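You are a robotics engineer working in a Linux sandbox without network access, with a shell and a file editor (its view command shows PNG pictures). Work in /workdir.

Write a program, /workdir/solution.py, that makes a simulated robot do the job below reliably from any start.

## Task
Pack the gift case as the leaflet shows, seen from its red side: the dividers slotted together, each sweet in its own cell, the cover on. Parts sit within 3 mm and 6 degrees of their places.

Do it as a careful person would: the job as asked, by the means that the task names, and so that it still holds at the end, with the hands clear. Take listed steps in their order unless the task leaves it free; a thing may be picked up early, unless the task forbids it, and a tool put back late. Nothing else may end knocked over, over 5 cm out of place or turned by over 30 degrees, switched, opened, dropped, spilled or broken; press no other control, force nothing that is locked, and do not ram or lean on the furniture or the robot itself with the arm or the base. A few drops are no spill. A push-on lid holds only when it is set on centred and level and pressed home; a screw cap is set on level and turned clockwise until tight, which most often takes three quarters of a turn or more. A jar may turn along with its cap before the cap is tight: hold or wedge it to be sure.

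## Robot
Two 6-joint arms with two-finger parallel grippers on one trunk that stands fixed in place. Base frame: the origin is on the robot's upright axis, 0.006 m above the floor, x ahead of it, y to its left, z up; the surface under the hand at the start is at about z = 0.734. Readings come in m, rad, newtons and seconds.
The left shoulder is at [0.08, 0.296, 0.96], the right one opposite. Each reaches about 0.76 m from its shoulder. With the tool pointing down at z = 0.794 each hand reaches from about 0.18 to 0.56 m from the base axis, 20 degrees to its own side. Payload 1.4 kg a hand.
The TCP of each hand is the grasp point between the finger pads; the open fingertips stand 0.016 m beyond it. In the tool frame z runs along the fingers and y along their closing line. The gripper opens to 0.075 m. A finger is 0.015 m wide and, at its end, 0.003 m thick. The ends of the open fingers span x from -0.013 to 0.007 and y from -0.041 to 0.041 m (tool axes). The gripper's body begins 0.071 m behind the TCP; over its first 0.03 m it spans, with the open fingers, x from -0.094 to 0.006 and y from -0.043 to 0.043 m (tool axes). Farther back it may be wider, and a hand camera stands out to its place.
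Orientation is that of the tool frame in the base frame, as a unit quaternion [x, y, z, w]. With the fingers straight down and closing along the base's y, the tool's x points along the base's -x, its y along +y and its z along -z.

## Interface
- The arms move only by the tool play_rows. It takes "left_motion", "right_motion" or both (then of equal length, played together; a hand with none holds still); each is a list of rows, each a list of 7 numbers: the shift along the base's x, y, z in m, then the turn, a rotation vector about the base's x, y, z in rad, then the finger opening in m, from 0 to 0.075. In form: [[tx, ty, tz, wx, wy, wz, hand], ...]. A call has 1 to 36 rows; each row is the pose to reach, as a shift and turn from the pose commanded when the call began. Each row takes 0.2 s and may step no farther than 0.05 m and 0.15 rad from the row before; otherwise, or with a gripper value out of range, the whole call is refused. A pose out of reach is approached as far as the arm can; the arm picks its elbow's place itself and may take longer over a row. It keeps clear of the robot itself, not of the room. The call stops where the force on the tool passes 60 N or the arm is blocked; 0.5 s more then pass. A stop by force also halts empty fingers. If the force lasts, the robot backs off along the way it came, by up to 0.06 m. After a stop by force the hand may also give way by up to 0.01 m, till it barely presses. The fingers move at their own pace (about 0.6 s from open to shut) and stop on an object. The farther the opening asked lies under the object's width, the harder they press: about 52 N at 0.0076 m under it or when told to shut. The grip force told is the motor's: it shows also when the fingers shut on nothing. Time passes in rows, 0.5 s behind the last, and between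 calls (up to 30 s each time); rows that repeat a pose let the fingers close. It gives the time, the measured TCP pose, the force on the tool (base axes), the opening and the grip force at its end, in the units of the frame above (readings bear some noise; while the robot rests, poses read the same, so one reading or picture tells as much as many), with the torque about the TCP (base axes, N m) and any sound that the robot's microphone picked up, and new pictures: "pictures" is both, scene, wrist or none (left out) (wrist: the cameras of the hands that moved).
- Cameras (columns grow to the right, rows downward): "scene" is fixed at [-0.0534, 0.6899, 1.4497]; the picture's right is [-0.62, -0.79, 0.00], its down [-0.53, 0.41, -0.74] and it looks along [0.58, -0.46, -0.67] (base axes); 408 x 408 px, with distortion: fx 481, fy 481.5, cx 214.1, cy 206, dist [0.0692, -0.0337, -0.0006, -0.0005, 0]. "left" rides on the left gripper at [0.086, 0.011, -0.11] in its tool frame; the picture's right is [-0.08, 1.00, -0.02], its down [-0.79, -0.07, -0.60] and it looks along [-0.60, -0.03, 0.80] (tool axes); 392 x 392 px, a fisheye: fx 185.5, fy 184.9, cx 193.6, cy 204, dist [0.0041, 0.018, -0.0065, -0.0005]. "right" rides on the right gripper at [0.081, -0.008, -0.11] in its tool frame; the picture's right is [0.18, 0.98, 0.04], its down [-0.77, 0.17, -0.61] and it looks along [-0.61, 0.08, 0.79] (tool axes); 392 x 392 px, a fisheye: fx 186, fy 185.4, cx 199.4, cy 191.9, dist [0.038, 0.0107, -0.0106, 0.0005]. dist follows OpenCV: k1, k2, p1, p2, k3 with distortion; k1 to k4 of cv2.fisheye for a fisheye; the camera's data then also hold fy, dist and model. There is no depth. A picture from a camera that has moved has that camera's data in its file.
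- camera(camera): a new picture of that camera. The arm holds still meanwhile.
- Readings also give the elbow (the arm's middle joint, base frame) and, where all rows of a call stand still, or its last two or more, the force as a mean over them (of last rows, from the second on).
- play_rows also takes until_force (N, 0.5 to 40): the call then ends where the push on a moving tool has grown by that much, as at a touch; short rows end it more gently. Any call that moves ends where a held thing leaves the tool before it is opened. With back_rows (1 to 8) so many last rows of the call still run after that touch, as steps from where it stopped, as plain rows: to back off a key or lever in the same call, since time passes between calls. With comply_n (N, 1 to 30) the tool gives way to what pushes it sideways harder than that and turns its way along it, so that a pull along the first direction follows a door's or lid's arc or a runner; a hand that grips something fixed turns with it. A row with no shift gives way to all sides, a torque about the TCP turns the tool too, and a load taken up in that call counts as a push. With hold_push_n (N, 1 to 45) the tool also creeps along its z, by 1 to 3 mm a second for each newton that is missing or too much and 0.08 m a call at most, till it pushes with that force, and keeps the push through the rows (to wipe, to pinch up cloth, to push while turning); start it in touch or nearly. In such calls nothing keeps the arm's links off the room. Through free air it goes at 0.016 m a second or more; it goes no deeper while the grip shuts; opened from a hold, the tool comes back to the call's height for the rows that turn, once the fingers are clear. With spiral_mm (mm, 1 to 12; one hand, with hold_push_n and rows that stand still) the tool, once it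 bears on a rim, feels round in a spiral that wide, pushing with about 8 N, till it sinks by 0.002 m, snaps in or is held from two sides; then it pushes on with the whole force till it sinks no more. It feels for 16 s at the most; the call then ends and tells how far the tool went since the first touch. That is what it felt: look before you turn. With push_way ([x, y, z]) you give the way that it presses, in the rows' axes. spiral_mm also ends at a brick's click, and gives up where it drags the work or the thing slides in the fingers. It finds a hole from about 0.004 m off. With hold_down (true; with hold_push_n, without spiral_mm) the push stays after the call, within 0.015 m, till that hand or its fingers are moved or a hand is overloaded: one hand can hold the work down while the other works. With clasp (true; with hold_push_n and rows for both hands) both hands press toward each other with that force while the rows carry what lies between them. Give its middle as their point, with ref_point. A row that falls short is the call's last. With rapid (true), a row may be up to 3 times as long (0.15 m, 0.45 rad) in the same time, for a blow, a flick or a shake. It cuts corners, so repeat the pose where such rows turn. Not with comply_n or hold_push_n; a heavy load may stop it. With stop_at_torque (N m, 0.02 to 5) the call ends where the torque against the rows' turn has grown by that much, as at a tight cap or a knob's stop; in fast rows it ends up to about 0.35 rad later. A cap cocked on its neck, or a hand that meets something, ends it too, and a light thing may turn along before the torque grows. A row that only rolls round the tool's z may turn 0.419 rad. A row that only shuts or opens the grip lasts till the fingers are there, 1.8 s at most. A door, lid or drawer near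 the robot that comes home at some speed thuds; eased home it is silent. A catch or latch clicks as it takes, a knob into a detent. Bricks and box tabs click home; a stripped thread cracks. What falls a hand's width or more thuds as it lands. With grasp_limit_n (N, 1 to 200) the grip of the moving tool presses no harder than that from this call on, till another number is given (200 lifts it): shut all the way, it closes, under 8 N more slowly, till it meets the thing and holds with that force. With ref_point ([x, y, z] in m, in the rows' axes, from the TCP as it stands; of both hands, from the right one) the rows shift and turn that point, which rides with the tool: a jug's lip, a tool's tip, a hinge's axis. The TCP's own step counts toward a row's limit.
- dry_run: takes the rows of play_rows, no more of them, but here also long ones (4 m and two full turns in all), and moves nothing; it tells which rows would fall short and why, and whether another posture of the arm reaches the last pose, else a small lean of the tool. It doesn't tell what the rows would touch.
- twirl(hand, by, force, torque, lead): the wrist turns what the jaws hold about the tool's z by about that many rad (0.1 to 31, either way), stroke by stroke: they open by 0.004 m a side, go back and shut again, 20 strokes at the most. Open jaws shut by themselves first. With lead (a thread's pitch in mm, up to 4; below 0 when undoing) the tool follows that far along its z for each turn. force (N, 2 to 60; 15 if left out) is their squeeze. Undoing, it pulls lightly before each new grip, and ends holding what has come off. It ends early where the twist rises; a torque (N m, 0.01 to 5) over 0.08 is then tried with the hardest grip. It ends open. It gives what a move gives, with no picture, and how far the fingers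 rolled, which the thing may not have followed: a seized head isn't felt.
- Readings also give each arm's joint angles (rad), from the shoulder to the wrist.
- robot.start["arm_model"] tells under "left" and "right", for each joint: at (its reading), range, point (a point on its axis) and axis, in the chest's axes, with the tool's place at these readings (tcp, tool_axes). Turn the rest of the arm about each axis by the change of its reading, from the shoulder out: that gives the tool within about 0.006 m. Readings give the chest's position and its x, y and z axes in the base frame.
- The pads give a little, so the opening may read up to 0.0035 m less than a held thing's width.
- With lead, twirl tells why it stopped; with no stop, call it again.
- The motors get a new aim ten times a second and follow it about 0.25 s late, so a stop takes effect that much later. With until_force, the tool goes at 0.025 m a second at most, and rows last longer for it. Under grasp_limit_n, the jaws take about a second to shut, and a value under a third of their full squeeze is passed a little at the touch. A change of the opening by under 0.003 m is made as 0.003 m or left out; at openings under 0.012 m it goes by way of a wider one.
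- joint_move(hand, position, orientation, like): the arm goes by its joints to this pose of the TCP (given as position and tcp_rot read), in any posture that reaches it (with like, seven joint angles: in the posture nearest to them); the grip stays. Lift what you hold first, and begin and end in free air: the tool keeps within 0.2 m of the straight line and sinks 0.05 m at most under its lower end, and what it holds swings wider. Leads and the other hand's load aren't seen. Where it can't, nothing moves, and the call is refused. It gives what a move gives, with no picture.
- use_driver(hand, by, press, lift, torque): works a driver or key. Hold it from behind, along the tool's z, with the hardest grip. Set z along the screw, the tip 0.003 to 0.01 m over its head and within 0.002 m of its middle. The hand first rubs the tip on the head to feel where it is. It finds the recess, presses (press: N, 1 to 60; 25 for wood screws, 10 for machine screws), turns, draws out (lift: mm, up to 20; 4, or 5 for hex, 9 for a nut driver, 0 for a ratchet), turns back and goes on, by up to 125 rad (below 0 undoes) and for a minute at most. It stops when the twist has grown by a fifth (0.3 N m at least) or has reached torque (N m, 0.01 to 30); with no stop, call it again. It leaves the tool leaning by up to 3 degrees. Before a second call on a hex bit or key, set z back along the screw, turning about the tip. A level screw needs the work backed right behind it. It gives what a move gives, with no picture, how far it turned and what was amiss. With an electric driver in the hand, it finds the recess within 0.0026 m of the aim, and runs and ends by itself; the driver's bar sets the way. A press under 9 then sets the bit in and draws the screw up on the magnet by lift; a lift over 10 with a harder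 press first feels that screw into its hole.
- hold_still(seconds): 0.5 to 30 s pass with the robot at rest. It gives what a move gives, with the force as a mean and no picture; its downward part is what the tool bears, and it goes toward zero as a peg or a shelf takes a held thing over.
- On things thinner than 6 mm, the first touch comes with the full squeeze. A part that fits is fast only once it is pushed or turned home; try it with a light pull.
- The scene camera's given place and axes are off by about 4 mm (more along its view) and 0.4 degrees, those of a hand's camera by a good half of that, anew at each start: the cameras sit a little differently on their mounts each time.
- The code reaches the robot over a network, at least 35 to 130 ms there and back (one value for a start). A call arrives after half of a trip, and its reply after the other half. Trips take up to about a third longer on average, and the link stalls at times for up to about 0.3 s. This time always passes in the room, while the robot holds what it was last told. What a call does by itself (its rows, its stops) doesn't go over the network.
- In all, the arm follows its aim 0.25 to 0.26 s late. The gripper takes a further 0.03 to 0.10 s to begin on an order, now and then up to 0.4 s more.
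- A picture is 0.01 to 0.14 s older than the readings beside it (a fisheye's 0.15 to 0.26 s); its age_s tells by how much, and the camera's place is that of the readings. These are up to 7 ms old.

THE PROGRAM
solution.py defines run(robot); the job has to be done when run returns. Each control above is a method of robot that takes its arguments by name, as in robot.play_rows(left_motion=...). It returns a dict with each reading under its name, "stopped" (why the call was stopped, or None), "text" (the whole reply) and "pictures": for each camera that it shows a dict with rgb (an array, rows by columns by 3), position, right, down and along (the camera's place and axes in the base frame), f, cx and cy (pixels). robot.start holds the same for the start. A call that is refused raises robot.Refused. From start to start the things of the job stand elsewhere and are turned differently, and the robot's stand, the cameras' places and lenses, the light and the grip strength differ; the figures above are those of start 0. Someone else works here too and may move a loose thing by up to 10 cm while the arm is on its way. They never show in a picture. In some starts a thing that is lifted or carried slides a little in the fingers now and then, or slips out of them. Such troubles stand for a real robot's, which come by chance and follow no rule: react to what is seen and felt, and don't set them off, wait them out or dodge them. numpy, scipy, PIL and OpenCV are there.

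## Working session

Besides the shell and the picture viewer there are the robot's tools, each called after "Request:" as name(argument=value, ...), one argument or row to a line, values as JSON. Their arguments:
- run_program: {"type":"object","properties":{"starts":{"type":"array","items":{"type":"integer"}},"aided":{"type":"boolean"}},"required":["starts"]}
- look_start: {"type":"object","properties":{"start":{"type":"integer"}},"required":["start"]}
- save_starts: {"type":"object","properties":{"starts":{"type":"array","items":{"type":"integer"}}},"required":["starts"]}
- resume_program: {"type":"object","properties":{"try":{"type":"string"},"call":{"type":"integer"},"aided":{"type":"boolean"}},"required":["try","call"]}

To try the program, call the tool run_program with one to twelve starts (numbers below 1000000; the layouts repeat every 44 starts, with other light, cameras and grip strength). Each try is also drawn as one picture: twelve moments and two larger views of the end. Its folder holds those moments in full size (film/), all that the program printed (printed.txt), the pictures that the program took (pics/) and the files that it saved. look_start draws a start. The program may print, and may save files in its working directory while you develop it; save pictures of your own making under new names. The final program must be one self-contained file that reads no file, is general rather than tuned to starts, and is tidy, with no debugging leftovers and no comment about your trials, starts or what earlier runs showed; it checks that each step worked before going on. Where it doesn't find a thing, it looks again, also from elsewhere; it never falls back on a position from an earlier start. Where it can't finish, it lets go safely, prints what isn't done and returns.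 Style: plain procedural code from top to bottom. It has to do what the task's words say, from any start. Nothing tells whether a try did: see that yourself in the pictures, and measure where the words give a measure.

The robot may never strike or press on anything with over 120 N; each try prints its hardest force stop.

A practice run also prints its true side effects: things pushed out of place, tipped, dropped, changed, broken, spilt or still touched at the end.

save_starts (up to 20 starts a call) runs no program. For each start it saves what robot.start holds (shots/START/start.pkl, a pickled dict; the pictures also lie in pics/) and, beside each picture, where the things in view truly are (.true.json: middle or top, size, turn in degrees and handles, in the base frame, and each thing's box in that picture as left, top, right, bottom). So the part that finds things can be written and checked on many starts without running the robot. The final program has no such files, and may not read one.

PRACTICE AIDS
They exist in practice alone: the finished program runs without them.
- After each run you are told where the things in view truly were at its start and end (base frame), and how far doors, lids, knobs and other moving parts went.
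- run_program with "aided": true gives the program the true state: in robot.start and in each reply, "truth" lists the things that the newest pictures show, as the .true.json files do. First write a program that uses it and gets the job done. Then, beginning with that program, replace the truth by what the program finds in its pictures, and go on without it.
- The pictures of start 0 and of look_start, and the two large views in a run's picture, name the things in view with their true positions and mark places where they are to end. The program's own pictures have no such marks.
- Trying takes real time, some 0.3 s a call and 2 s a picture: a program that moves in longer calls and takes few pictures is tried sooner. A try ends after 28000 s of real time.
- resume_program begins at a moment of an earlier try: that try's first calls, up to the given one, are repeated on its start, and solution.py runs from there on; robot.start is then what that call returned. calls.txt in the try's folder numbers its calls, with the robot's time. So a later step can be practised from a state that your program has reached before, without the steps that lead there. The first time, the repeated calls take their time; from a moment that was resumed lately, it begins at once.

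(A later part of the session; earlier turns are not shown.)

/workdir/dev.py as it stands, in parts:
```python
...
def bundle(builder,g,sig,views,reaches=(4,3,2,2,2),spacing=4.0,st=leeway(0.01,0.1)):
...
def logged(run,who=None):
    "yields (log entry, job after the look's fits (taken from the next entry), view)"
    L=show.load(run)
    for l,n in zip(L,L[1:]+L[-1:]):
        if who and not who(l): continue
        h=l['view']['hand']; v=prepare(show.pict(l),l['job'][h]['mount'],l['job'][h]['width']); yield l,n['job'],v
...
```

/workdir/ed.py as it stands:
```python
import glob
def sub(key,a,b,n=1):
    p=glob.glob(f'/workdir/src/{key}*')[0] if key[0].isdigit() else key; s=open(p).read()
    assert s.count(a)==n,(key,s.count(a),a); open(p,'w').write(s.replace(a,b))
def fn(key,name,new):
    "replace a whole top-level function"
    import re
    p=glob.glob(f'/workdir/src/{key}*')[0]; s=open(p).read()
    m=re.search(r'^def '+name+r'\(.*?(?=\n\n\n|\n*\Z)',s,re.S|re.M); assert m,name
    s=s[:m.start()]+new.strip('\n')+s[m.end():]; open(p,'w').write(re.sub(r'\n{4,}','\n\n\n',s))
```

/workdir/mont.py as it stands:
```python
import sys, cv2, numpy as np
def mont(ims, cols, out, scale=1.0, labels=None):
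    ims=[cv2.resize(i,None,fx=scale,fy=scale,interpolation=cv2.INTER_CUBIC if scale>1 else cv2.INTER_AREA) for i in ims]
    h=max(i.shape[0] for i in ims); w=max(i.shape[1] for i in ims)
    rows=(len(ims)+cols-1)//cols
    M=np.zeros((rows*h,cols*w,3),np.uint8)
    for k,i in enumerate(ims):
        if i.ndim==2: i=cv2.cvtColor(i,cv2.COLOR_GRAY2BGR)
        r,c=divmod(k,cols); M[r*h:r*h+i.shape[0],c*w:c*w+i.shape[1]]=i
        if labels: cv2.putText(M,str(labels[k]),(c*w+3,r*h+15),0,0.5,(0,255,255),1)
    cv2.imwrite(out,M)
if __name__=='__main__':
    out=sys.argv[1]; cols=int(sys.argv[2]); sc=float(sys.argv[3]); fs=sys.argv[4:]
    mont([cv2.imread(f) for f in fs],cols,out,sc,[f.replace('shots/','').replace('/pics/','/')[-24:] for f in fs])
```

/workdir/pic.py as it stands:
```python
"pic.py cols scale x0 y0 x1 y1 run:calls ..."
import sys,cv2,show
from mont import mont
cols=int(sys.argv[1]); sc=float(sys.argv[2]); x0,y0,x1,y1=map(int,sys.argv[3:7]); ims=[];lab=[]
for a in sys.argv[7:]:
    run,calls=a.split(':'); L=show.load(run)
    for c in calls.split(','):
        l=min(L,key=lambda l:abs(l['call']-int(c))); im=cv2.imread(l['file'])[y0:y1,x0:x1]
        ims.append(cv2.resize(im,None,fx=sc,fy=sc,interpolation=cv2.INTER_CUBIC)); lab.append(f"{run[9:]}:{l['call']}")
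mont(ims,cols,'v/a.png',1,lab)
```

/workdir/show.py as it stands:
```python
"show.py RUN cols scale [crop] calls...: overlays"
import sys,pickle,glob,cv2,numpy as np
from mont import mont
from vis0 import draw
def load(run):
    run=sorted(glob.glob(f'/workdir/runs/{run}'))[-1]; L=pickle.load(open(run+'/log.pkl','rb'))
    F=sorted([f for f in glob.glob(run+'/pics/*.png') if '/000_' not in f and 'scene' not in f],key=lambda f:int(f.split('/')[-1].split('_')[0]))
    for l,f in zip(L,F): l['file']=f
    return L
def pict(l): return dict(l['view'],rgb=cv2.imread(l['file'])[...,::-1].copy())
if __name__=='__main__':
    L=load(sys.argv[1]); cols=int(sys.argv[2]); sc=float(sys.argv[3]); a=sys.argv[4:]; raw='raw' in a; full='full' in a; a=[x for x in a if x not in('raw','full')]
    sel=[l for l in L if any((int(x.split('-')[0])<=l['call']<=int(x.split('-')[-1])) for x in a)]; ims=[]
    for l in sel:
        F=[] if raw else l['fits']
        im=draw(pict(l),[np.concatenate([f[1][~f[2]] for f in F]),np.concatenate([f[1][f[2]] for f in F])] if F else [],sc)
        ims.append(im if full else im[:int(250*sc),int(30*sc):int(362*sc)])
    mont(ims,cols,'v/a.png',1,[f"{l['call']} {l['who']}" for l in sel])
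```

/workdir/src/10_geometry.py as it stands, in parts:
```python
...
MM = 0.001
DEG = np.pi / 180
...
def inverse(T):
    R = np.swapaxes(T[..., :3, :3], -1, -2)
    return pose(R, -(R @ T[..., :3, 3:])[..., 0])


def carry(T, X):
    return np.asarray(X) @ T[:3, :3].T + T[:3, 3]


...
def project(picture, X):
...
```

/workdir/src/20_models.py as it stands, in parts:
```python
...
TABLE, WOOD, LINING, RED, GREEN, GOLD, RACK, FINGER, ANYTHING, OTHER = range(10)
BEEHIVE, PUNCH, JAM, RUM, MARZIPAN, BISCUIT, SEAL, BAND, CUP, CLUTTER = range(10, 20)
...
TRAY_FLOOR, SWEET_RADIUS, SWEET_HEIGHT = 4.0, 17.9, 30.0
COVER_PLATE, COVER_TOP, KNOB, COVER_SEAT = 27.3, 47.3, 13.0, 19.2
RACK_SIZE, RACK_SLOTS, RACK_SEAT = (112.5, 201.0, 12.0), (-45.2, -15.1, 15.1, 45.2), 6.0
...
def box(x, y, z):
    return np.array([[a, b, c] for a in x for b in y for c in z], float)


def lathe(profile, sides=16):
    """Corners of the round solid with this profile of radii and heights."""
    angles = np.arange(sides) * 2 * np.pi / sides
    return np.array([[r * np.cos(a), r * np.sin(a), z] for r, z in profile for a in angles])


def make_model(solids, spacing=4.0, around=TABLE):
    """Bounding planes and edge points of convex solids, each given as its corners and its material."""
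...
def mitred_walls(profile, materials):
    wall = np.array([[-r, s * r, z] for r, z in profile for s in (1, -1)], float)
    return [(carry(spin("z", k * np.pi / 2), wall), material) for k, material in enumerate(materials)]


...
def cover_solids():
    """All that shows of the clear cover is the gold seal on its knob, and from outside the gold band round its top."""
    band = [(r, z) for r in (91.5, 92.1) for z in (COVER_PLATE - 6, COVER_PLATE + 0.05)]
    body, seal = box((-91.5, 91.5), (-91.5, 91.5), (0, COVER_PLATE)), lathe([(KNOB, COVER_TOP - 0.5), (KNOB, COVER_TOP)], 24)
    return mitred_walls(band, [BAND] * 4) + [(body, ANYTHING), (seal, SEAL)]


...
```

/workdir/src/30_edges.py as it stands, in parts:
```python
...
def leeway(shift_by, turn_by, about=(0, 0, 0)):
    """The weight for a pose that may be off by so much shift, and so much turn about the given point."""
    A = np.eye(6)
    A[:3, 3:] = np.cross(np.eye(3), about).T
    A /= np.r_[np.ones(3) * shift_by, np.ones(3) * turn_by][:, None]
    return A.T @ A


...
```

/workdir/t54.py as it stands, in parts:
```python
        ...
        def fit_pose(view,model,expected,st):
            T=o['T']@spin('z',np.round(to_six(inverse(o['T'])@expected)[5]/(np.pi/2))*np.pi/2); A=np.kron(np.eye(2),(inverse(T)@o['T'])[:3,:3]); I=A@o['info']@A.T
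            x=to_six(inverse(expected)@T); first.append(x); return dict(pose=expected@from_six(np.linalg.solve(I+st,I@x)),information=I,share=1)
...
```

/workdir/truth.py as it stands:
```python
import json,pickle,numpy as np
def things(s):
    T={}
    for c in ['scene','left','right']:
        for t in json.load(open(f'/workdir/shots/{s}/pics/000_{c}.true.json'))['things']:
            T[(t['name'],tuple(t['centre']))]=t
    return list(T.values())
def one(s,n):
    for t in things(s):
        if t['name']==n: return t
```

View /workdir/v/a.png

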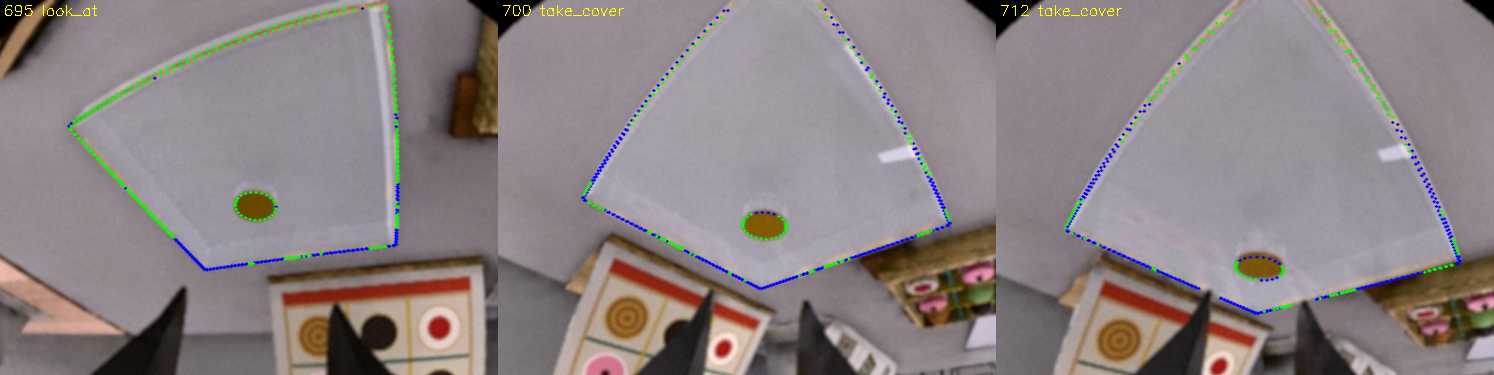

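```bash
cd /workdir && cat src/30_edges.py; sed -n 1,27p src/20_models.py; cat t42.py
```

```text
# ---------------------------------------------------------------- fitting shapes to the edges in a picture

def prepare(picture, mount=None, opening=0.075):
    """Adds hue, brightness and a mask of the pixels that neither the lens rim nor the hand takes up."""
    view = dict(picture, image=picture["rgb"].astype(np.float32))
    height, width = view["image"].shape[:2]
    hidden = np.zeros((height, width), np.uint8)
    hidden[[0, -1]] = hidden[:, [0, -1]] = 1
    if mount is not None:
        v, u = np.mgrid[:height, :width]
        hidden[np.hypot(u - view["cx"], v - view["cy"]) > LENS_RIM * view["f"]] = 1
        for corners in hand_solids(opening):
            paint(hidden, view, carry(inverse(mount), corners))
    view["free"] = (cv2.dilate(hidden, cv2.getStructuringElement(cv2.MORPH_ELLIPSE, (7, 7))) == 0).astype(np.float32)
    looks = looks_of(cv2.GaussianBlur(view["image"], (0, 0), 0.7))
    plain = looks[(view["free"] > 0) & (looks[..., 2] > 3.7) & (looks[..., 2] < 5.45) & (np.abs(looks[..., :2]).max(2) < 0.45)]
    grey = np.median(plain, 0) if len(plain) else np.array([0, 0, 4.8])
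    for reach in (0.12, 0.07, 0.05):
        near = plain[np.linalg.norm((plain - grey)[:, :2], axis=1) < reach]
        grey = np.median(near, 0) if len(near) else grey
    view["looks"], view["grey"] = (looks - grey).astype(np.float32), grey
    return view


def looks_of(colour):
    """Colours as log(red / green), log(blue / green) and log brightness."""
    return np.log(np.maximum(colour, 0) + 8) @ np.array([[1, 0, 1 / 3], [-1, -1, 1 / 3], [0, 1, 1 / 3]], np.float32)


LENS_RIM = 1.14


def paint(mask, view, corners):
    """Fills the outline of a convex solid, given by its corners in the camera's axes."""
    share = np.linspace(0, 0.5, 4)[:, None, None, None]
    points = (corners[:, None] * (1 - share) + corners[None] * share).reshape(-1, 3)
    outline = cv2.convexHull(project(view, points).astype(np.float32))
    cv2.fillConvexPoly(mask, outline.round().astype(np.int32), 1)


def cast(model, origin, directions):
    """For each ray: how far along it the model is hit, and on what (twice the material, plus 1 if upright)."""
    planes = model["planes"]
    depth = -(planes[..., :3] @ origin + planes[..., 3])
    slope = (directions @ planes[..., :3].reshape(-1, 3).T).reshape(len(directions), *depth.shape) + 1e-15
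    t = depth / slope
    entering = np.where(slope < 0, t, -np.inf)
    enter, leave = entering.max(2), np.where(slope > 0, t, np.inf).min(2)
    enter = np.where((enter < leave) & (enter > 0), enter, np.inf)
    ray, which = np.arange(len(directions)), enter.argmin(1)
    hit = np.isfinite(enter[ray, which])
    upright = planes[which, entering[ray, which].argmax(1), 2] < 0.5
    return enter[ray, which], np.where(hit, 2 * model["materials"][which] + upright, 2 * model["around"])


def visible_edges(view, model, T, apart=1.5):
    """The edge points of a model, at pose T in the camera's axes, that show, with the looks of their two sides."""
    eye = inverse(T)[:3, 3]
    X, tangents = model["points"], model["tangents"]
    keep = sample(view["free"], project(view, carry(T, X))) > 0.99
    keep[keep] = cast(model, eye, X[keep] - eye)[0] > 0.9995
    X, tangents = X[keep], tangents[keep]
    sight = X - eye
    pixel = unit(np.cross(sight, tangents)) * np.linalg.norm(sight, axis=1, keepdims=True) / view["f"]
    faces = np.array([cast(model, eye, sight + k * pixel)[1] for k in (-apart, -0.05, 0.05, apart)])
    same = (np.diff(MATERIALS[np.divmod(faces, 2)], axis=0) == 0).all(2)
    uv = project(view, carry(T, X))
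    along = unit(project(view, carry(T, X + 0.1 * MM * tangents)) - uv)
    normal = along[:, ::-1] * [-1, 1]
    normal *= np.sign(((project(view, carry(T, X + pixel)) - uv) * normal).sum(1, keepdims=True))
    thin = (faces[1:3] // 2 == BAND).any(0) & (faces[[0, 3]] // 2 != BAND).all(0)
    edges = {"points": X, "normal": normal, "thin": thin, "alone": thin | same[0] & same[2], "sides": faces[[0, 3]].T}
    return chosen(edges, ~same[1] & (faces // 2 != OTHER).all(0))


def chosen(edges, keep):
    return {key: value[keep] for key, value in edges.items()}


def profiles(image, uv, normal, offsets):
    along = normal[:, None, ::-1] * [-1, 1]
    line = uv[:, None] + offsets[:, None] * normal[:, None]
    return sum(sample(image, line + k * along, cv2.INTER_CUBIC) for k in (-1.5, -0.5, 0.5, 1.5)) / 4


def edge_candidates(view, edges, T, reach, most):
    """The colour steps (for thin edges, yellow lines) along each normal: their offsets in pixels and how well they suit."""
    uv, normal = project(view, carry(T, edges["points"])), edges["normal"]
    offsets = np.arange(-reach - 2, reach + 2.1, 0.5)
    colour = profiles(view["image"], uv, normal, offsets)
    step = np.linalg.norm(colour[:, 4:-2] - colour[:, 2:-4] + (colour[:, 5:-1] - colour[:, 1:-5]) / 2, axis=2) / 2
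    seen, thin = looks_of(colour) - view["grey"], edges["thin"][:, None]
    step = np.where(thin, (seen[:, :-6, 1] + seen[:, 6:, 1]) / 2 - seen[:, 3:-3, 1], step)
    a, b, c = step[:, :-2], step[:, 1:-1], step[:, 2:]
    place = offsets[4:-4] + 0.5 * np.clip(0.5 * (a - c) / np.minimum(a - 2 * b + c, -1e-9), -1, 1)
    strength = np.where((b >= a) & (b > c) & (b > 0), b, 0) / np.where(thin, 0.04, 2 + 0.07 * colour[:, 4:-4].mean(2))
    before, after = seen[:, 1:-7], seen[:, 7:-1]
    looks, spread = MATERIALS[np.divmod(edges["sides"], 2)], MATERIALS[edges["sides"] // 2, 2]
    change = (looks[:, 1] - looks[:, 0])[:, None]
    weight = change / np.array([0.1, 0.15, 0.3]) ** 2 * (spread.sum(1) < 1.1)[:, None]
    rise = ((after - before) * weight).sum(2) / ((change * weight).sum(2) + 0.5)
    odd = sum((((side - looks[:, None, k]) / spread[:, None, k])[..., :2] ** 2).sum(2)
              for k, side in enumerate((before, after)))
    free = sample(view["free"], uv[:, None] + place[..., None] * normal[:, None])
    merit = strength ** 2 / (1 + strength ** 2) * np.clip((thin | ~weight.any(2)) + rise / 0.5, 0, 1) / (1 + (odd / 6) ** 2) * free
    best = np.argsort(-merit, axis=1)[:, :most]
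    return np.take_along_axis(place, best, 1), np.take_along_axis(merit, best, 1)


def edge_slopes(view, edges, T):
    """How far each edge moves along its normal, in pixels, per shift and turn of the model."""
    P = carry(T, edges["points"])
    uv = project(view, P)
    slope = np.stack([((project(view, P + 1e-5 * T[:3, k]) - uv) * edges["normal"]).sum(1) for k in range(3)], 1) / 1e-5
    return np.c_[slope, np.cross(edges["points"], slope)]


def settle(x, J, place, merit, stiffness, prior, widths):
    """Draws each of many trial motions x toward the edge candidates near it; gives them with their scores."""
    outer = (J[:, :, None] * J[:, None, :]).reshape(len(J), -1)
    place, merit = place.astype(np.float32), merit.astype(np.float32)
    for width in widths:
        miss = place - (x @ J.T).astype(np.float32)[:, :, None]
        near = merit * np.exp(-0.5 * (miss / width) ** 2)
        total = near.sum(2)
        gain = EDGE_WEIGHT / (total + 0.3) / (0.5 * width) ** 2
        information = ((gain * total) @ outer).reshape(len(x), len(prior), len(prior))
        pull = (gain * (near * miss).sum(2)) @ J + (prior - x) @ stiffness
        x = x + np.linalg.solve(information + stiffness, pull[..., None])[..., 0]
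    score = 4 * EDGE_WEIGHT * near.max(2).sum(1) - 0.5 * (((x - prior) @ stiffness) * (x - prior)).sum(1)
    return x, score, information, near.max(2)


EDGE_WEIGHT = 0.1


def leeway(shift_by, turn_by, about=(0, 0, 0)):
    """The weight for a pose that may be off by so much shift, and so much turn about the given point."""
    A = np.eye(6)
    A[:3, 3:] = np.cross(np.eye(3), about).T
    A /= np.r_[np.ones(3) * shift_by, np.ones(3) * turn_by][:, None]
    return A.T @ A


def fit_pose(view, model, expected, stiffness):
    """The model's pose in the camera's axes, how well it is fixed, and the share of its edges that were found."""
    random, T, reach = np.random.default_rng(0), expected, None
    for stage in range(4):
        edges = visible_edges(view, model, T)
        count = len(edges["points"])
        edges = chosen(edges, edges["alone"] if stage == 3 else random.permutation(count)[:200])
        if len(edges["points"]) < 8:
            return {"pose": T, "information": np.zeros((6, 6)), "share": 0.0}
        J, prior = edge_slopes(view, edges, T), to_six(inverse(T) @ expected)
        if stage == 0:
            reach = np.clip(np.ceil(2.5 * np.sqrt((J * np.linalg.solve(stiffness, J.T).T).sum(1).mean())), 6, 36)
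        else:
            reach = (0, 10, 7, 2)[stage]
        place, merit = edge_candidates(view, edges, T, reach, 4 if stage < 3 else 2)
        x, hops = np.zeros((1, 6)), ((reach / 2, 4), (4, 3), (2.5,), ())[stage]
        for hop in hops:
            root = np.linalg.cholesky(np.linalg.inv(stiffness + 6 * J.T @ J / len(J) / hop ** 2))
            x = np.r_[x, x[random.integers(len(x), size=60)] + random.normal(size=(60, 6)) @ root.T]
            x, score, _, _ = settle(x, J, place, merit, stiffness, prior, np.geomspace(max(hop / 2.5, 1), 0.8, 6))
            x = x[np.argsort(-score)[:3]]
        x, _, information, near = settle(x[:1], J, place, merit, stiffness, prior, [0.8] * 3 + [0.6] * 3)
        T = T @ from_six(x[0])
    return {"pose": T, "information": information[0], "share": np.mean(near[0] > 0.2), "edges": edges, "near": near[0]}


def shows_colour(view, model, T):
    """Any clutter may pass for the outline of a sweet, so the colour of its kind has to show within it too."""
    looks = sample(view["looks"], project(view, carry(T, lathe([(5, z) for z in range(12, 25, 2)]) * MM))) * [2, 1, 1]
    hue, brightness = np.split(MATERIALS[model["materials"][0], 0] * [2, 1, 1], [2])
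    return (np.percentile(looks[:, :2] @ unit(hue), 85) > min(0.6 * np.linalg.norm(hue), 0.9)
            and np.percentile(looks[:, 2], 25) < brightness[0] + 0.7)


def depth_doubt(model, T):
    """The outline of a sweet is soft, so its apparent size tells little of how far away it is."""
    sight = np.r_[inverse(T)[:3, 3] - model["points"].mean(0), 0, 0, 0] * 0.025 * (model["around"] == CLUTTER)
    return np.outer(sight, sight)


# ---------------------------------------------------------------- shapes of the parts (mm, at size 1)

TABLE, WOOD, LINING, RED, GREEN, GOLD, RACK, FINGER, ANYTHING, OTHER = range(10)
BEEHIVE, PUNCH, JAM, RUM, MARZIPAN, BISCUIT, SEAL, BAND, CUP, CLUTTER = range(10, 20)

# Looks of each material against the table (see looks_of): on level faces, on upright faces, and how much they vary.
MATERIALS = np.array([[[0.04, -0.06, -0.3], [0.04, -0.06, -0.3], [0.08, 0.14, 0.9]],
                      [[0.18, -0.28, 0.05], [0.26, -0.5, -0.65], [0.1, 0.22, 0.3]],
                      [[0.05, -0.08, 0.0], [0.05, -0.08, 0.0], [0.07, 0.11, 0.3]],
                      [[1.0, -0.2, -0.9], [1.1, -0.3, -1.4], [0.45, 0.35, 0.3]],
                      [[-0.6, -0.28, -0.7], [-0.6, -0.45, -1.5], [0.4, 0.35, 0.3]],
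                      [[0.2, -1.0, -0.1], [0.3, -1.5, -1.1], [0.15, 0.6, 0.3]],
                      [[0.27, -0.4, -0.2], [0.35, -0.6, -0.9], [0.16, 0.35, 0.3]],
                      [[0.0, 0.0, -1.0], [0.0, 0.0, -1.0], [0.3, 0.3, 0.3]],
                      [[0.08, -0.15, 0.0], [0.08, -0.15, 0.0], [0.22, 0.3, 0.7]],
                      [[0.0, 0.0, 0.0], [0.0, 0.0, 0.0], [9, 9, 9]],
                      [[0.37, -0.85, -0.4], [0.37, -0.85, -0.4], [0.27, 1.0, 0.35]],
                      [[0.53, 0.27, 0.1], [0.53, 0.27, 0.1], [0.42, 0.5, 0.45]],
                      [[1.6, 0.3, -0.95], [1.6, 0.3, -0.95], [0.6, 0.5, 0.35]],
                      [[0.37, -0.4, -1.3], [0.37, -0.4, -1.3], [0.32, 0.75, 0.3]],
                      [[-0.22, -0.55, -0.1], [-0.22, -0.55, -0.1], [0.25, 0.7, 0.45]],
                      [[0.08, -0.12, 0.3], [0.08, -0.12, 0.3], [0.2, 0.2, 0.3]],
                      [[0.17, -1.2, -0.65], [0.17, -1.2, -0.65], [0.1, 0.6, 0.3]],
                      [[0.13, -0.6, -0.2], [0.13, -0.6, -0.2], [0.12, 0.5, 0.5]],
                      [[0.2, -0.3, -0.5], [0.2, -0.3, -0.5], [1.1, 1.1, 1.1]],
                      [[0.0, -0.3, -0.5], [0.0, -0.3, -0.5], [1.1, 1.1, 1.1]]])

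from dev import *
from multiprocessing import Pool
def one(run):
    out=[]
    model=make_model(cover_solids(),4,ANYTHING)
    for l,after,v in logged(run,lambda l:l['who']=='take_cover'):
        job=l['job']
        if not l['fits']: continue
        T0=l['fits'][0][4]; s=f"{run} {l['call']} {v['hand'][0]} old {l['fits'][0][2].mean():.2f} {six(inverse(T0)@l['fits'][0][3])[:3].round(1)}"
        for a,b in((4,1.0),):
            f=fit_pose(v,model,T0,leeway(a*MM,b*DEG,[0,0,0.047])); seal=f['edges']['points'][:,2]>0.04
            D=inverse(T0)@f['pose']; d=carry(D,np.array([0,0,0.047]))-[0,0,0.047]
            s+=f" | {f['share']:.2f} seal {(f['near'][seal]>0.2).mean():.2f} {(d*1000).round(1)} {six(D)[3:].round(1)}"
        out.append(s)
    return out
runs=[r.split('/')[-1] for p in sys.argv[1:] for r in sorted(glob.glob('runs/'+p+'*'))]
with Pool(4) as P:
    for o in P.map(one,runs): 
        if o: print('\n'.join(o[:4]))
```

```bash
cd /workdir && cat dev.py | head -40; sed -n '/^def make_model/,/^def /p' src/20_models.py; cat > t56.py <<'EOF'
from dev import *
from multiprocessing import Pool
def one(run):
    out=[]
    model=make_model(cover_solids()[-1:],1.5,ANYTHING)
    for l,after,v in logged(run,lambda l:l['who']=='take_cover'):
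        if not l['fits']: continue
        T0=l['fits'][0][4]
        f=fit_pose(v,model,T0,leeway(3*MM,0.7*DEG,[0,0,0.047]))
        c=np.array([0,0,0.0473]); uv=project(v,carry(f['pose'],c))
        m=(v['looks'][...,1]<-0.9).astype(np.uint8); n,lab,st,cen=cv2.connectedComponentsWithStats(m); k=lab[int(uv[1]),int(uv[0])]
        D=inverse(T0)@f['pose']; d=carry(D,c)-c
        out.append((run,l['call'],l['fits'][0][2].mean(),f['share'],len(f.get('near',[])),np.linalg.norm(cen[k]-uv) if k else 99,(d*1000).round(1)))
    return out
runs=[r.split('/')[-1] for p in sys.argv[1:] for r in sorted(glob.glob('runs/'+p+'*'))]
with Pool(2) as P: O=sum(P.map(one,runs),[])
print(len(O),np.percentile([o[3] for o in O],[0,5,25,50]),np.percentile([o[5] for o in O],[50,75,95,100]))
for o in O:
    if o[3]<0.7 or o[5]>1.5: print(o[0],o[1],'%.2f %.2f %d %.1f'%o[2:6],o[6])
EOF
python3 t56.py 04 05
```

```text
import glob,pickle,sys,time
for f in sorted(glob.glob('/workdir/src/[0-9]*.py')): exec(compile(open(f).read(),f,'exec'))
from mont import mont
from vis0 import draw
import truth as TR
def DEBUG(job,*a):
    if isinstance(a[0],str): print(*a)
np.set_printoptions(precision=3,suppress=True,linewidth=200)
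def rd(r,h): return pose(Rotation.from_quat(r[h+'_tcp_rot']).as_matrix(),r[h+'_position'])
def six(T):
    x=to_six(T); return np.r_[x[:3]*1000,np.degrees(x[3:])].round(2)
SC=[0.9571,0.9341,0.9761,0.9617,1.0319,1.069,1.0237,1.0637,0.9329,1.0431,0.9376,1.0615,1.0421,1.0503,0.9457,1.0236,0.9888,0.9281,0.9271,1.0584,0.9296,1.069,1.0428,0.9534,1.0373,0.9841,0.9406,0.9434,0.9816,0.9608,0.9764,1.0319,0.9728,1.032,1.0468,0.9279,0.969,1.0434,1.056,0.9691,1.0299,0.9483,1.0616,0.9457]
def true_pose(t): return shift(t['centre'][0],t['centre'][1],t['foot_top_z'][0])@spin('z',(t['yaw']+90)*DEG)
def overlay(view,fit,sc=2):
    if 'edges' not in fit: return draw(view,[],sc)
    e=fit['edges']; uv=project(view,carry(fit['pose'],e['points'])); return draw(view,[uv[fit['near']<=0.2],uv[fit['near']>0.2]],sc)
def point_jac(builder,g,size,spacing=4.0):
    "model and d points / d g (by nearest neighbour on a small change)"
    from scipy.spatial import cKDTree
    m=make_model(builder(g),spacing,AROUND); J=[]
    for k in range(len(g)):
        h=np.array(g,float); h[k]+=0.03
        P=make_model(builder(h),spacing,AROUND)['points']; d,i=cKDTree(P).query(m['points'])
        J.append(np.where(d[:,None]<1e-4,(P[i]-m['points'])/0.03,0))
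    return m,np.stack(J,-1),cKDTree(m['points'])
def bundle(builder,g,sig,views,reaches=(4,3,2,2,2),spacing=4.0,st=leeway(0.01,0.1)):
    "views: list of [view,T,size(,T0)]"
    g=np.array(g,float); g0=g.copy(); n=len(g)
    for reach in reaches:
        cache={}; H=np.diag(1/np.array(sig,float)**2); b=H@(g-g0); allm=[]
        for V in views:
            v,T,size=V[:3]; T0=V[3] if len(V)>3 else T
            if size not in cache: cache[size]=point_jac(builder,g,size,spacing)
            m,JG,tree=cache[size]
            e=visible_edges(v,m,T); e=chosen(e,e['alone']); J=edge_slopes(v,e,T); place,merit=edge_candidates(v,e,T,reach,2); pr=to_six(inverse(T)@T0)
            x=settle(np.zeros((1,6)),J,place,merit,st,pr,[reach*0.4]*5)[0][0]; V[1]=T@from_six(x)
            miss=(J@x)[:,None]-place; near=merit*np.exp(-0.5*(miss/(reach*0.4))**2); k=near.argmax(1); i=np.arange(len(k)); miss=miss[i,k]; w=near[i,k]/(near[i,k]+0.3)*0.1/(reach*0.2)**2
            J=np.c_[np.einsum('ni,nig->ng',J[:,:3],JG[tree.query(e['points'])[1]]),J]
            A=J.T@(J*w[:,None]); c=J.T@(w*miss); K=A[:n,n:]@np.linalg.inv(A[n:,n:]+st)
            H+=A[:n,:n]-K@A[n:,:n]; b+=c[:n]-K@(c[n:]+st@(x-pr)); allm.append(miss[near[i,k]>0.1])
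def make_model(solids, spacing=4.0, around=TABLE):
    """Bounding planes and edge points of convex solids, each given as its corners and its material."""
    planes, points, tangents = [], [], []
    for corners, material in solids:
        sides = np.unique(ConvexHull(corners).equations.round(5), axis=0)
        planes.append(sides * [1, 1, 1, MM])
        touches = (np.abs(corners @ sides[:, :3].T + sides[:, 3]) < 0.01).astype(int)
        for i, j in zip(*np.nonzero(np.triu(touches @ touches.T >= 2, 1))):
            edge = corners[j] - corners[i]
            count = int(np.linalg.norm(edge) / spacing) + 1 if material not in (ANYTHING, OTHER, CLUTTER) else 0
            points.append(corners[i] + (np.arange(count)[:, None] + 0.5) / max(count, 1) * edge)
            tangents.append(np.tile(unit(edge), (count, 1)))
    most = max(map(len, planes))
    points, first = np.unique(np.concatenate(points).round(3), axis=0, return_index=True)
    return {"planes": np.array([np.resize(p, (most, 4)) for p in planes]),
            "materials": np.array([material for _, material in solids]), "around": around,
            "points": points * MM, "tangents": np.concatenate(tangents)[first]}


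def placed(solids, T):
139 [0.311 0.554 0.77  1.   ] [ 1.104  2.015 99.    99.   ]
042_start0 650 0.74 0.65 74 99.0 [ 0.6 -0.5 -4. ]
042_start18 756 0.68 1.00 74 99.0 [-4.8 -0.4  1.2]
042_start18 758 0.68 0.62 74 99.0 [ 0.7  0.  -3.5]
042_start2 801 0.64 0.58 74 99.0 [ 1.7  0.9 -2. ]
042_start2 803 0.43 0.52 65 99.0 [ 0.1  1.3 -0.5]
042_start34 706 0.64 0.64 74 99.0 [ 0.2 -0.3 -1.4]
042_start37 773 0.72 0.68 74 2.7 [1.2 0.1 0.6]
042_start40 619 0.76 0.71 80 2.6 [ 0.9 -0.8 -1.1]
042_start40 621 0.64 0.61 79 0.8 [-0.9 -0.6  0.5]
042_start42 646 0.60 1.00 74 99.0 [-3.5 -0.9  0.5]
046_start11 668 0.57 0.62 74 99.0 [ 0.2  0.4 -0. ]
046_start5 695 0.71 0.64 74 3.4 [-0.3  0.9  1.1]
048_start15 609 0.89 0.69 74 2.6 [1.  0.  0.2]
048_start22 770 0.79 1.00 74 99.0 [-4.1 -2.9  0.4]
055_start33 800 0.47 0.64 74 99.0 [ 1.3 -0.4 -1.4]
055_start33 802 0.33 0.84 74 2.3 [-2.1  0.  -1.1]
055_start35 637 0.24 0.35 74 99.0 [1.5 2.2 5. ]
055_start35 645 0.25 0.31 74 99.0 [ 2.9 -2.1  5.2]
055_start35 653 0.25 0.32 74 99.0 [1.9 0.5 4.8]
055_start35 663 0.66 0.55 67 99.0 [-4.9  5.1 -5.5]
055_start38 791 0.67 1.00 80 1.5 [-3.5  0.4  0.2]
056_start33 841 0.50 0.57 74 99.0 [ 1.5  0.1 -1.9]
056_start33 843 0.37 0.62 74 7.8 [ 0.4  0.3 -2.7]
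056_start33 855 0.47 0.57 74 99.0 [ 1.  -0.4 -1.9]
056_start33 857 0.34 0.78 74 1.5 [-3.7 -0.3 -1.8]
056_start33 869 0.50 0.55 74 99.0 [ 0.2 -0.1 -1.4]
056_start33 871 0.37 0.66 74 1.3 [ 1.1 -0.1 -2.5]
056_start33 883 0.53 0.59 74 99.0 [-0.7 -1.5 -1.2]
056_start33 885 0.34 0.82 74 3.3 [-0.6 -0.6 -1.5]
056_start33 897 0.47 0.76 74 99.0 [-2.8 -0.3 -1.6]
056_start33 911 0.47 0.58 74 99.0 [ 0.2 -0.9 -2.2]
056_start33 925 0.46 0.55 74 99.0 [ 1.2  0.7 -2.6]
056_start33 927 0.38 0.70 74 1.7 [-1.5  0.  -2.7]
056_start33 939 0.48 0.57 74 99.0 [ 0.7  0.3 -1.6]
056_start33 941 0.36 0.64 74 0.9 [ 0.1  1.1 -1.8]
056_start33 953 0.49 0.55 74 99.0 [ 2.4 -0.4 -2.4]
056_start33 967 0.49 0.59 74 99.0 [ 1.3  0.7 -2.2]
056_start33 969 0.34 0.69 74 3.1 [-1.7  2.2 -2.3]
056_start33 981 0.50 0.61 74 99.0 [ 0.9 -0.7 -1.9]
056_start33 983 0.39 0.69 74 1.6 [ 0.6 -0.4 -2.3]
056_start35 583 0.60 1.00 74 99.0 [-2.9 -3.3 -1.6]
056_start41 1214 0.70 0.99 79 99.0 [-3.6  0.5 -0. ]
```

```bash
cd /workdir && python3 show.py 056_start33 3 1.5 full 839 841 843 && cp v/a.png v/b.png && python3 pic.py 5 3 150 110 250 230 056_start33:841,843,857 056_start41:1214 056_start35:583 && python3 -c "
import cv2,numpy as np
a=cv2.imread('v/a.png');b=cv2.imread('v/b.png')[:420];w=max(a.shape[1],b.shape[1])
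cv2.imwrite('v/a.png',np.vstack([np.pad(x,((0,0),(0,w-x.shape[1]),(0,0))) for x in (b,a)]))"
```

```text
(no output)
```

View /workdir/v/a.png

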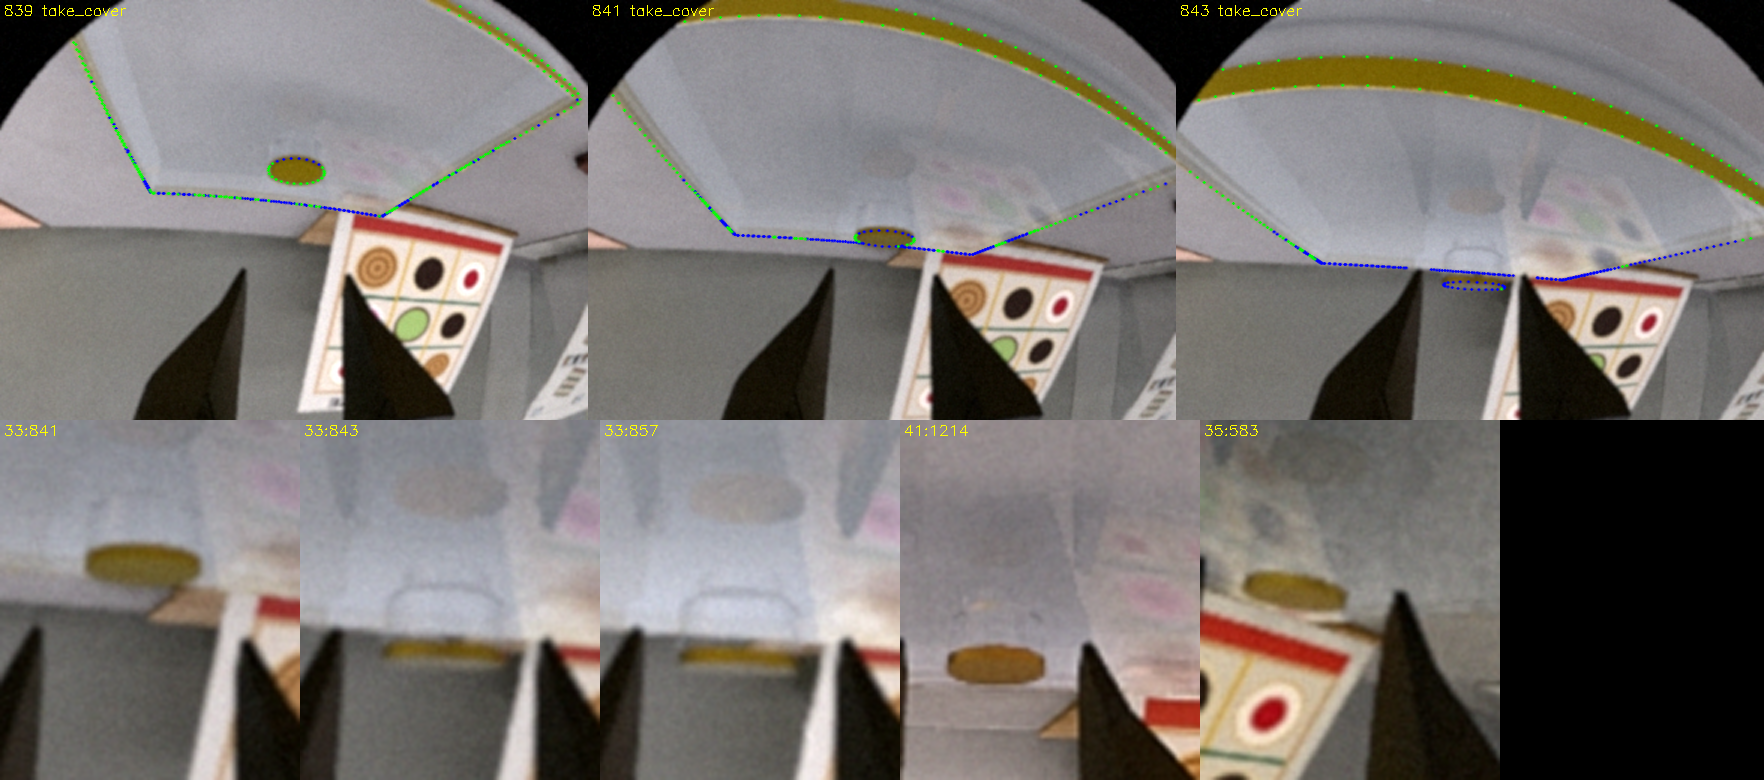

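```bash
cd /workdir && sed -n 40,70p dev.py; cat > t57.py <<'EOF'
import dev
from dev import *
dev.AROUND=ANYTHING
def builder(g):
    knob,top,thick,plate,bh,r=g
    band = [(x, z) for x in (r-0.6, r) for z in (plate - bh, plate + 0.05)]
    body, seal = box((-r+0.6, r-0.6), (-r+0.6, r-0.6), (0, plate)), lathe([(knob, top - thick), (knob, top)], 24)
    return mitred_walls(band, [BAND] * 4) + [(body, ANYTHING), (seal, SEAL)]
runs=[r.split('/')[-1] for p in ('048','055','056') for r in sorted(glob.glob('runs/'+p+'*'))]
views=[]
for run in runs:
    n=0
    for l,after,v in logged(run,lambda l:l['who']=='take_cover'):
        if l['fits'] and l['fits'][0][2].mean()>0.33 and n<4: views.append([v,l['fits'][0][3],1]); n+=1
print(len(views))
print(bundle(builder,[13,47.3,2.0,27.3,6,92.1],[1,1,1,1,1,0.01],views,reaches=(4,4,3,3,2,2)))
EOF
python3 t57.py; grep -h -A12 '"clear cover"' shots/100/pics/*scene*.true.json | tr -d ' \n' | head -c 400
```

```text
            H+=A[:n,:n]-K@A[n:,:n]; b+=c[:n]-K@(c[n:]+st@(x-pr)); allm.append(miss[near[i,k]>0.1])
        g-=1.2*np.linalg.solve(H,b)
    print(g.round(2),np.median(abs(np.concatenate(allm))).round(3),"sd",np.sqrt(np.diag(np.linalg.inv(H))).round(2))
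    return g
def load_views(run,h=None):
    S,LOG=pickle.load(open(f'/workdir/runs/{run}/log.pkl','rb')); out=[]
    for l in LOG:
        if l[1]=='scene' or (h and l[1]!=h): continue
        p=l[2]['pictures'][l[1]]; M=inverse(rd(l[3],l[1]))@camera_pose(p)
        v=prepare(p,M,l[3][l[1]+'_grip_width']); v.update(M=M,C=camera_pose(p),hand=l[1],log=l); out.append(v)
    return out
def rectify(v,T,o,a,b,w,h,px):
    "plane o + a*u + b*v in model axes, mm"
    uu,vv=np.meshgrid(np.arange(-w*px,w*px+1)/px,np.arange(-h*px,h*px+1)/px)
    X=(np.array(o)+uu[...,None]*a+vv[...,None]*np.array(b))*MM
    return np.ascontiguousarray(sample(v['rgb'],project(v,carry(T,X)),cv2.INTER_CUBIC)[...,::-1])
import show
def logged(run,who=None):
    "yields (log entry, job after the look's fits (taken from the next entry), view)"
    L=show.load(run)
    for l,n in zip(L,L[1:]+L[-1:]):
        if who and not who(l): continue
        h=l['view']['hand']; v=prepare(show.pict(l),l['job'][h]['mount'],l['job'][h]['width']); yield l,n['job'],v
KINDS={'bee':BEEHIVE,'pun':PUNCH,'jam':JAM,'rum':RUM,'mar':MARZIPAN}
def true_case(L,upto):
    c=[t for l in L if l['call']<=upto for t in (l['truth'] or []) if t['name']=='gift case'][-1]
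    return true_pose(c),c['size'][0]/184
57
[12.78 47.56  2.97 27.06  5.87 92.1 ] 0.311 sd [0.06 0.63 0.13 0.62 0.07 0.01]
[12.783 47.56   2.97  27.065  5.875 92.1  ]
{"time_s":0.0,"things":[{"name":"greendivider","centre":[0.322,-0.279,0.765],"size":[0.177,0.003,0.021],"yaw":-122.0,"tilt":0,"foot_top_z":[0.754,0.775],"box":[258,134,304,156]},{"name":"golddivider","centre":[0.375,-0.312,0.765],"size":[0.171,0.003,0.021],"yaw":-122.0,"tilt":0,"foot_top_z":[0.754,0.775],"box":[249,122,293,143]},{"name":"greendivider","centre":[0.349,-0.296,0.765],"size":[0.177,0.
```

```bash
cd /workdir && cat > e1.py <<'EOF'
from ed import *
sub('20','27.3, 47.3, 13.0, 19.2','27.0, 47.5, 12.8, 19.2')
sub('20','(KNOB, COVER_TOP - 0.5)','(KNOB, COVER_TOP - 3)')
EOF
PYTHONPATH=. python3 e1.py; grep -n "COVER_\|KNOB" src/6*.py; python3 t56.py 04 05 | cut -c1-100 | head -30; python3 t42.py 055_start35 055_start29 056_start29 056_start33 | cut -c1-120
```

```text
src/60_search.py:36:        return COVER_TOP, [(SEAL, 1, r < 9), ("warm", -1, abs(r - 24) < 5), ("warm", -2, abs(r - 50) < 15)]
src/60_search.py:38:        return COVER_PLATE - 1, [("yellow", 3, abs(square - 92) < 4), ("yellow", -3, abs(abs(square - 92) - 7) < 3)]
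139 [0.205 0.474 0.975 1.   ] [ 2.3   52.137 99.    99.   ]
042_start0 648 0.80 1.00 82 2.3 [ 1.4 -0.9 -0.3]
042_start0 650 0.74 0.77 78 99.0 [ 0.7 -0.4 -1.9]
042_start18 756 0.68 1.00 78 99.0 [0.1 0.4 0.6]
042_start18 758 0.68 0.94 78 99.0 [-0.3 -0.  -0.7]
042_start2 801 0.64 0.82 78 99.0 [1.9 0.9 0.1]
042_start2 803 0.43 0.72 78 99.0 [ 3.7  1.7 -0.6]
042_start34 704 0.89 1.00 78 2.4 [-1.3 -0.1  1.3]
042_start34 706 0.64 1.00 78 99.0 [-0.3 -0.3  0.9]
042_start37 771 0.87 1.00 78 2.1 [ 1.2 -0.4 -0.2]
042_start37 773 0.72 1.00 78 2.6 [ 0.6 -0.3  0.7]
042_start40 619 0.76 0.98 82 2.5 [ 1.3 -0.8 -1.4]
042_start40 621 0.64 0.96 85 3.4 [-0.3 -0.5  2.3]
042_start42 644 0.64 1.00 78 2.2 [ 0.9  2.9 -1.6]
042_start42 646 0.60 1.00 78 99.0 [ 1.3  0.7 -0.1]
046_start10 653 0.88 1.00 78 1.5 [-4.2 -3.8 -3.5]
046_start10 655 0.80 1.00 78 1.9 [-0.8 -2.6 -1.4]
046_start11 666 0.62 1.00 78 2.6 [-0.1 -0.1 -0.3]
046_start11 668 0.57 1.00 78 99.0 [ 0.8  0.8 -0.2]
046_start4 707 0.71 1.00 78 1.8 [ 0.6  0.3 -0.4]
046_start4 709 0.64 1.00 78 2.2 [0.9 0.3 0. ]
046_start5 693 0.74 1.00 78 2.4 [-0.5 -0.6  0.8]
046_start5 695 0.71 1.00 78 3.4 [-0.1  1.1  1. ]
046_start8 709 0.79 1.00 78 1.7 [ 0.2 -2.6 -0.9]
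046_start8 711 0.80 1.00 78 2.0 [ 0.4 -0.8 -0.7]
048_start12 769 0.66 0.99 78 2.1 [ 0.  -1.2 -0.2]
048_start12 771 0.62 1.00 78 2.5 [ 0.2 -0.2  0. ]
048_start13 632 0.63 1.00 78 2.2 [ 0.9 -2.7 -0.7]
048_start13 634 0.81 1.00 78 2.4 [ 0.2 -1.7 -1.1]
048_start15 607 0.83 1.00 78 2.1 [ 0.8 -0.5  1.3]
055_start35 637 r old 0.24 [-4.4  0.3 -2.7] | 0.55 seal 0.08 [-6.5  8.4 -6.4] [-0.2  0.5  0.6]
055_start35 645 r old 0.25 [-3.   0.3 -2.7] | 0.51 seal 0.15 [-4.7  6.6 -6.3] [0.2 0.4 0.5]
055_start35 653 r old 0.25 [-3.6 -0.1 -2.1] | 0.74 seal 1.00 [-11.6   7.1  -5.1] [ 0.2 -0.7  0.8]
055_start35 661 r old 0.31 [-3.6  0.8 -2.3] | 0.42 seal 0.04 [-0.4  5.6 -3.4] [-0.6  0.3  0.5]
055_start29 577 r old 0.29 [3.6 1.1 1.6] | 0.31 seal 0.00 [3.6 0.8 1.6] [ 0.5 -0.6 -0.1]
055_start29 585 r old 0.28 [3.2 0.8 2.3] | 0.32 seal 0.00 [-3.7  0.4  5.7] [ 0.6 -0.8  0.1]
055_start29 593 r old 0.29 [3.6 1.1 1.5] | 0.32 seal 0.00 [-0.4  0.1  4.4] [ 1.2 -0.3  0.4]
055_start29 601 r old 0.27 [3.3 1.  1.5] | 0.29 seal 0.00 [-1.   0.2  4.5] [ 0.8 -0.2  0.2]
056_start29 700 r old 0.32 [-0.3  0.2 -2.3] | 0.35 seal 1.00 [-0.2  0.3 -1.9] [-0.   0.1  0. ]
056_start29 710 r old 0.38 [-0.5 -0.2 -2.6] | 0.38 seal 1.00 [-0.5 -0.1 -2.2] [-0.  -0.1  0.2]
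056_start29 712 r old 0.35 [-0.3  0.1 -0.3] | 0.42 seal 0.00 [-1.  -0.4  6.2] [ 0.5 -1.4 -0.1]
056_start29 722 r old 0.41 [-0.9  0.1 -1.8] | 0.39 seal 1.00 [-0.9  0.  -1.3] [0.1 0.1 0.1]
056_start33 839 r old 0.62 [-0.3 -0.4 -1.6] | 0.63 seal 1.00 [-0.2 -0.2 -1.2] [-0.2 -0.1  0. ]
056_start33 841 r old 0.50 [ 0.3 -0.2  0.1] | 0.54 seal 0.84 [ 0.1 -0.1  0.5] [-0.1 -0.2 -0.1]
056_start33 843 r old 0.37 [-0.7  0.9  0.1] | 0.37 seal 0.15 [-0.6  0.5  0.2] [-0.1 -0.   0.1]
056_start33 853 r old 0.67 [-0.1 -1.6 -1.7] | 0.68 seal 1.00 [-0.  -1.4 -1.3] [-0.2  0.  -0.2]
```

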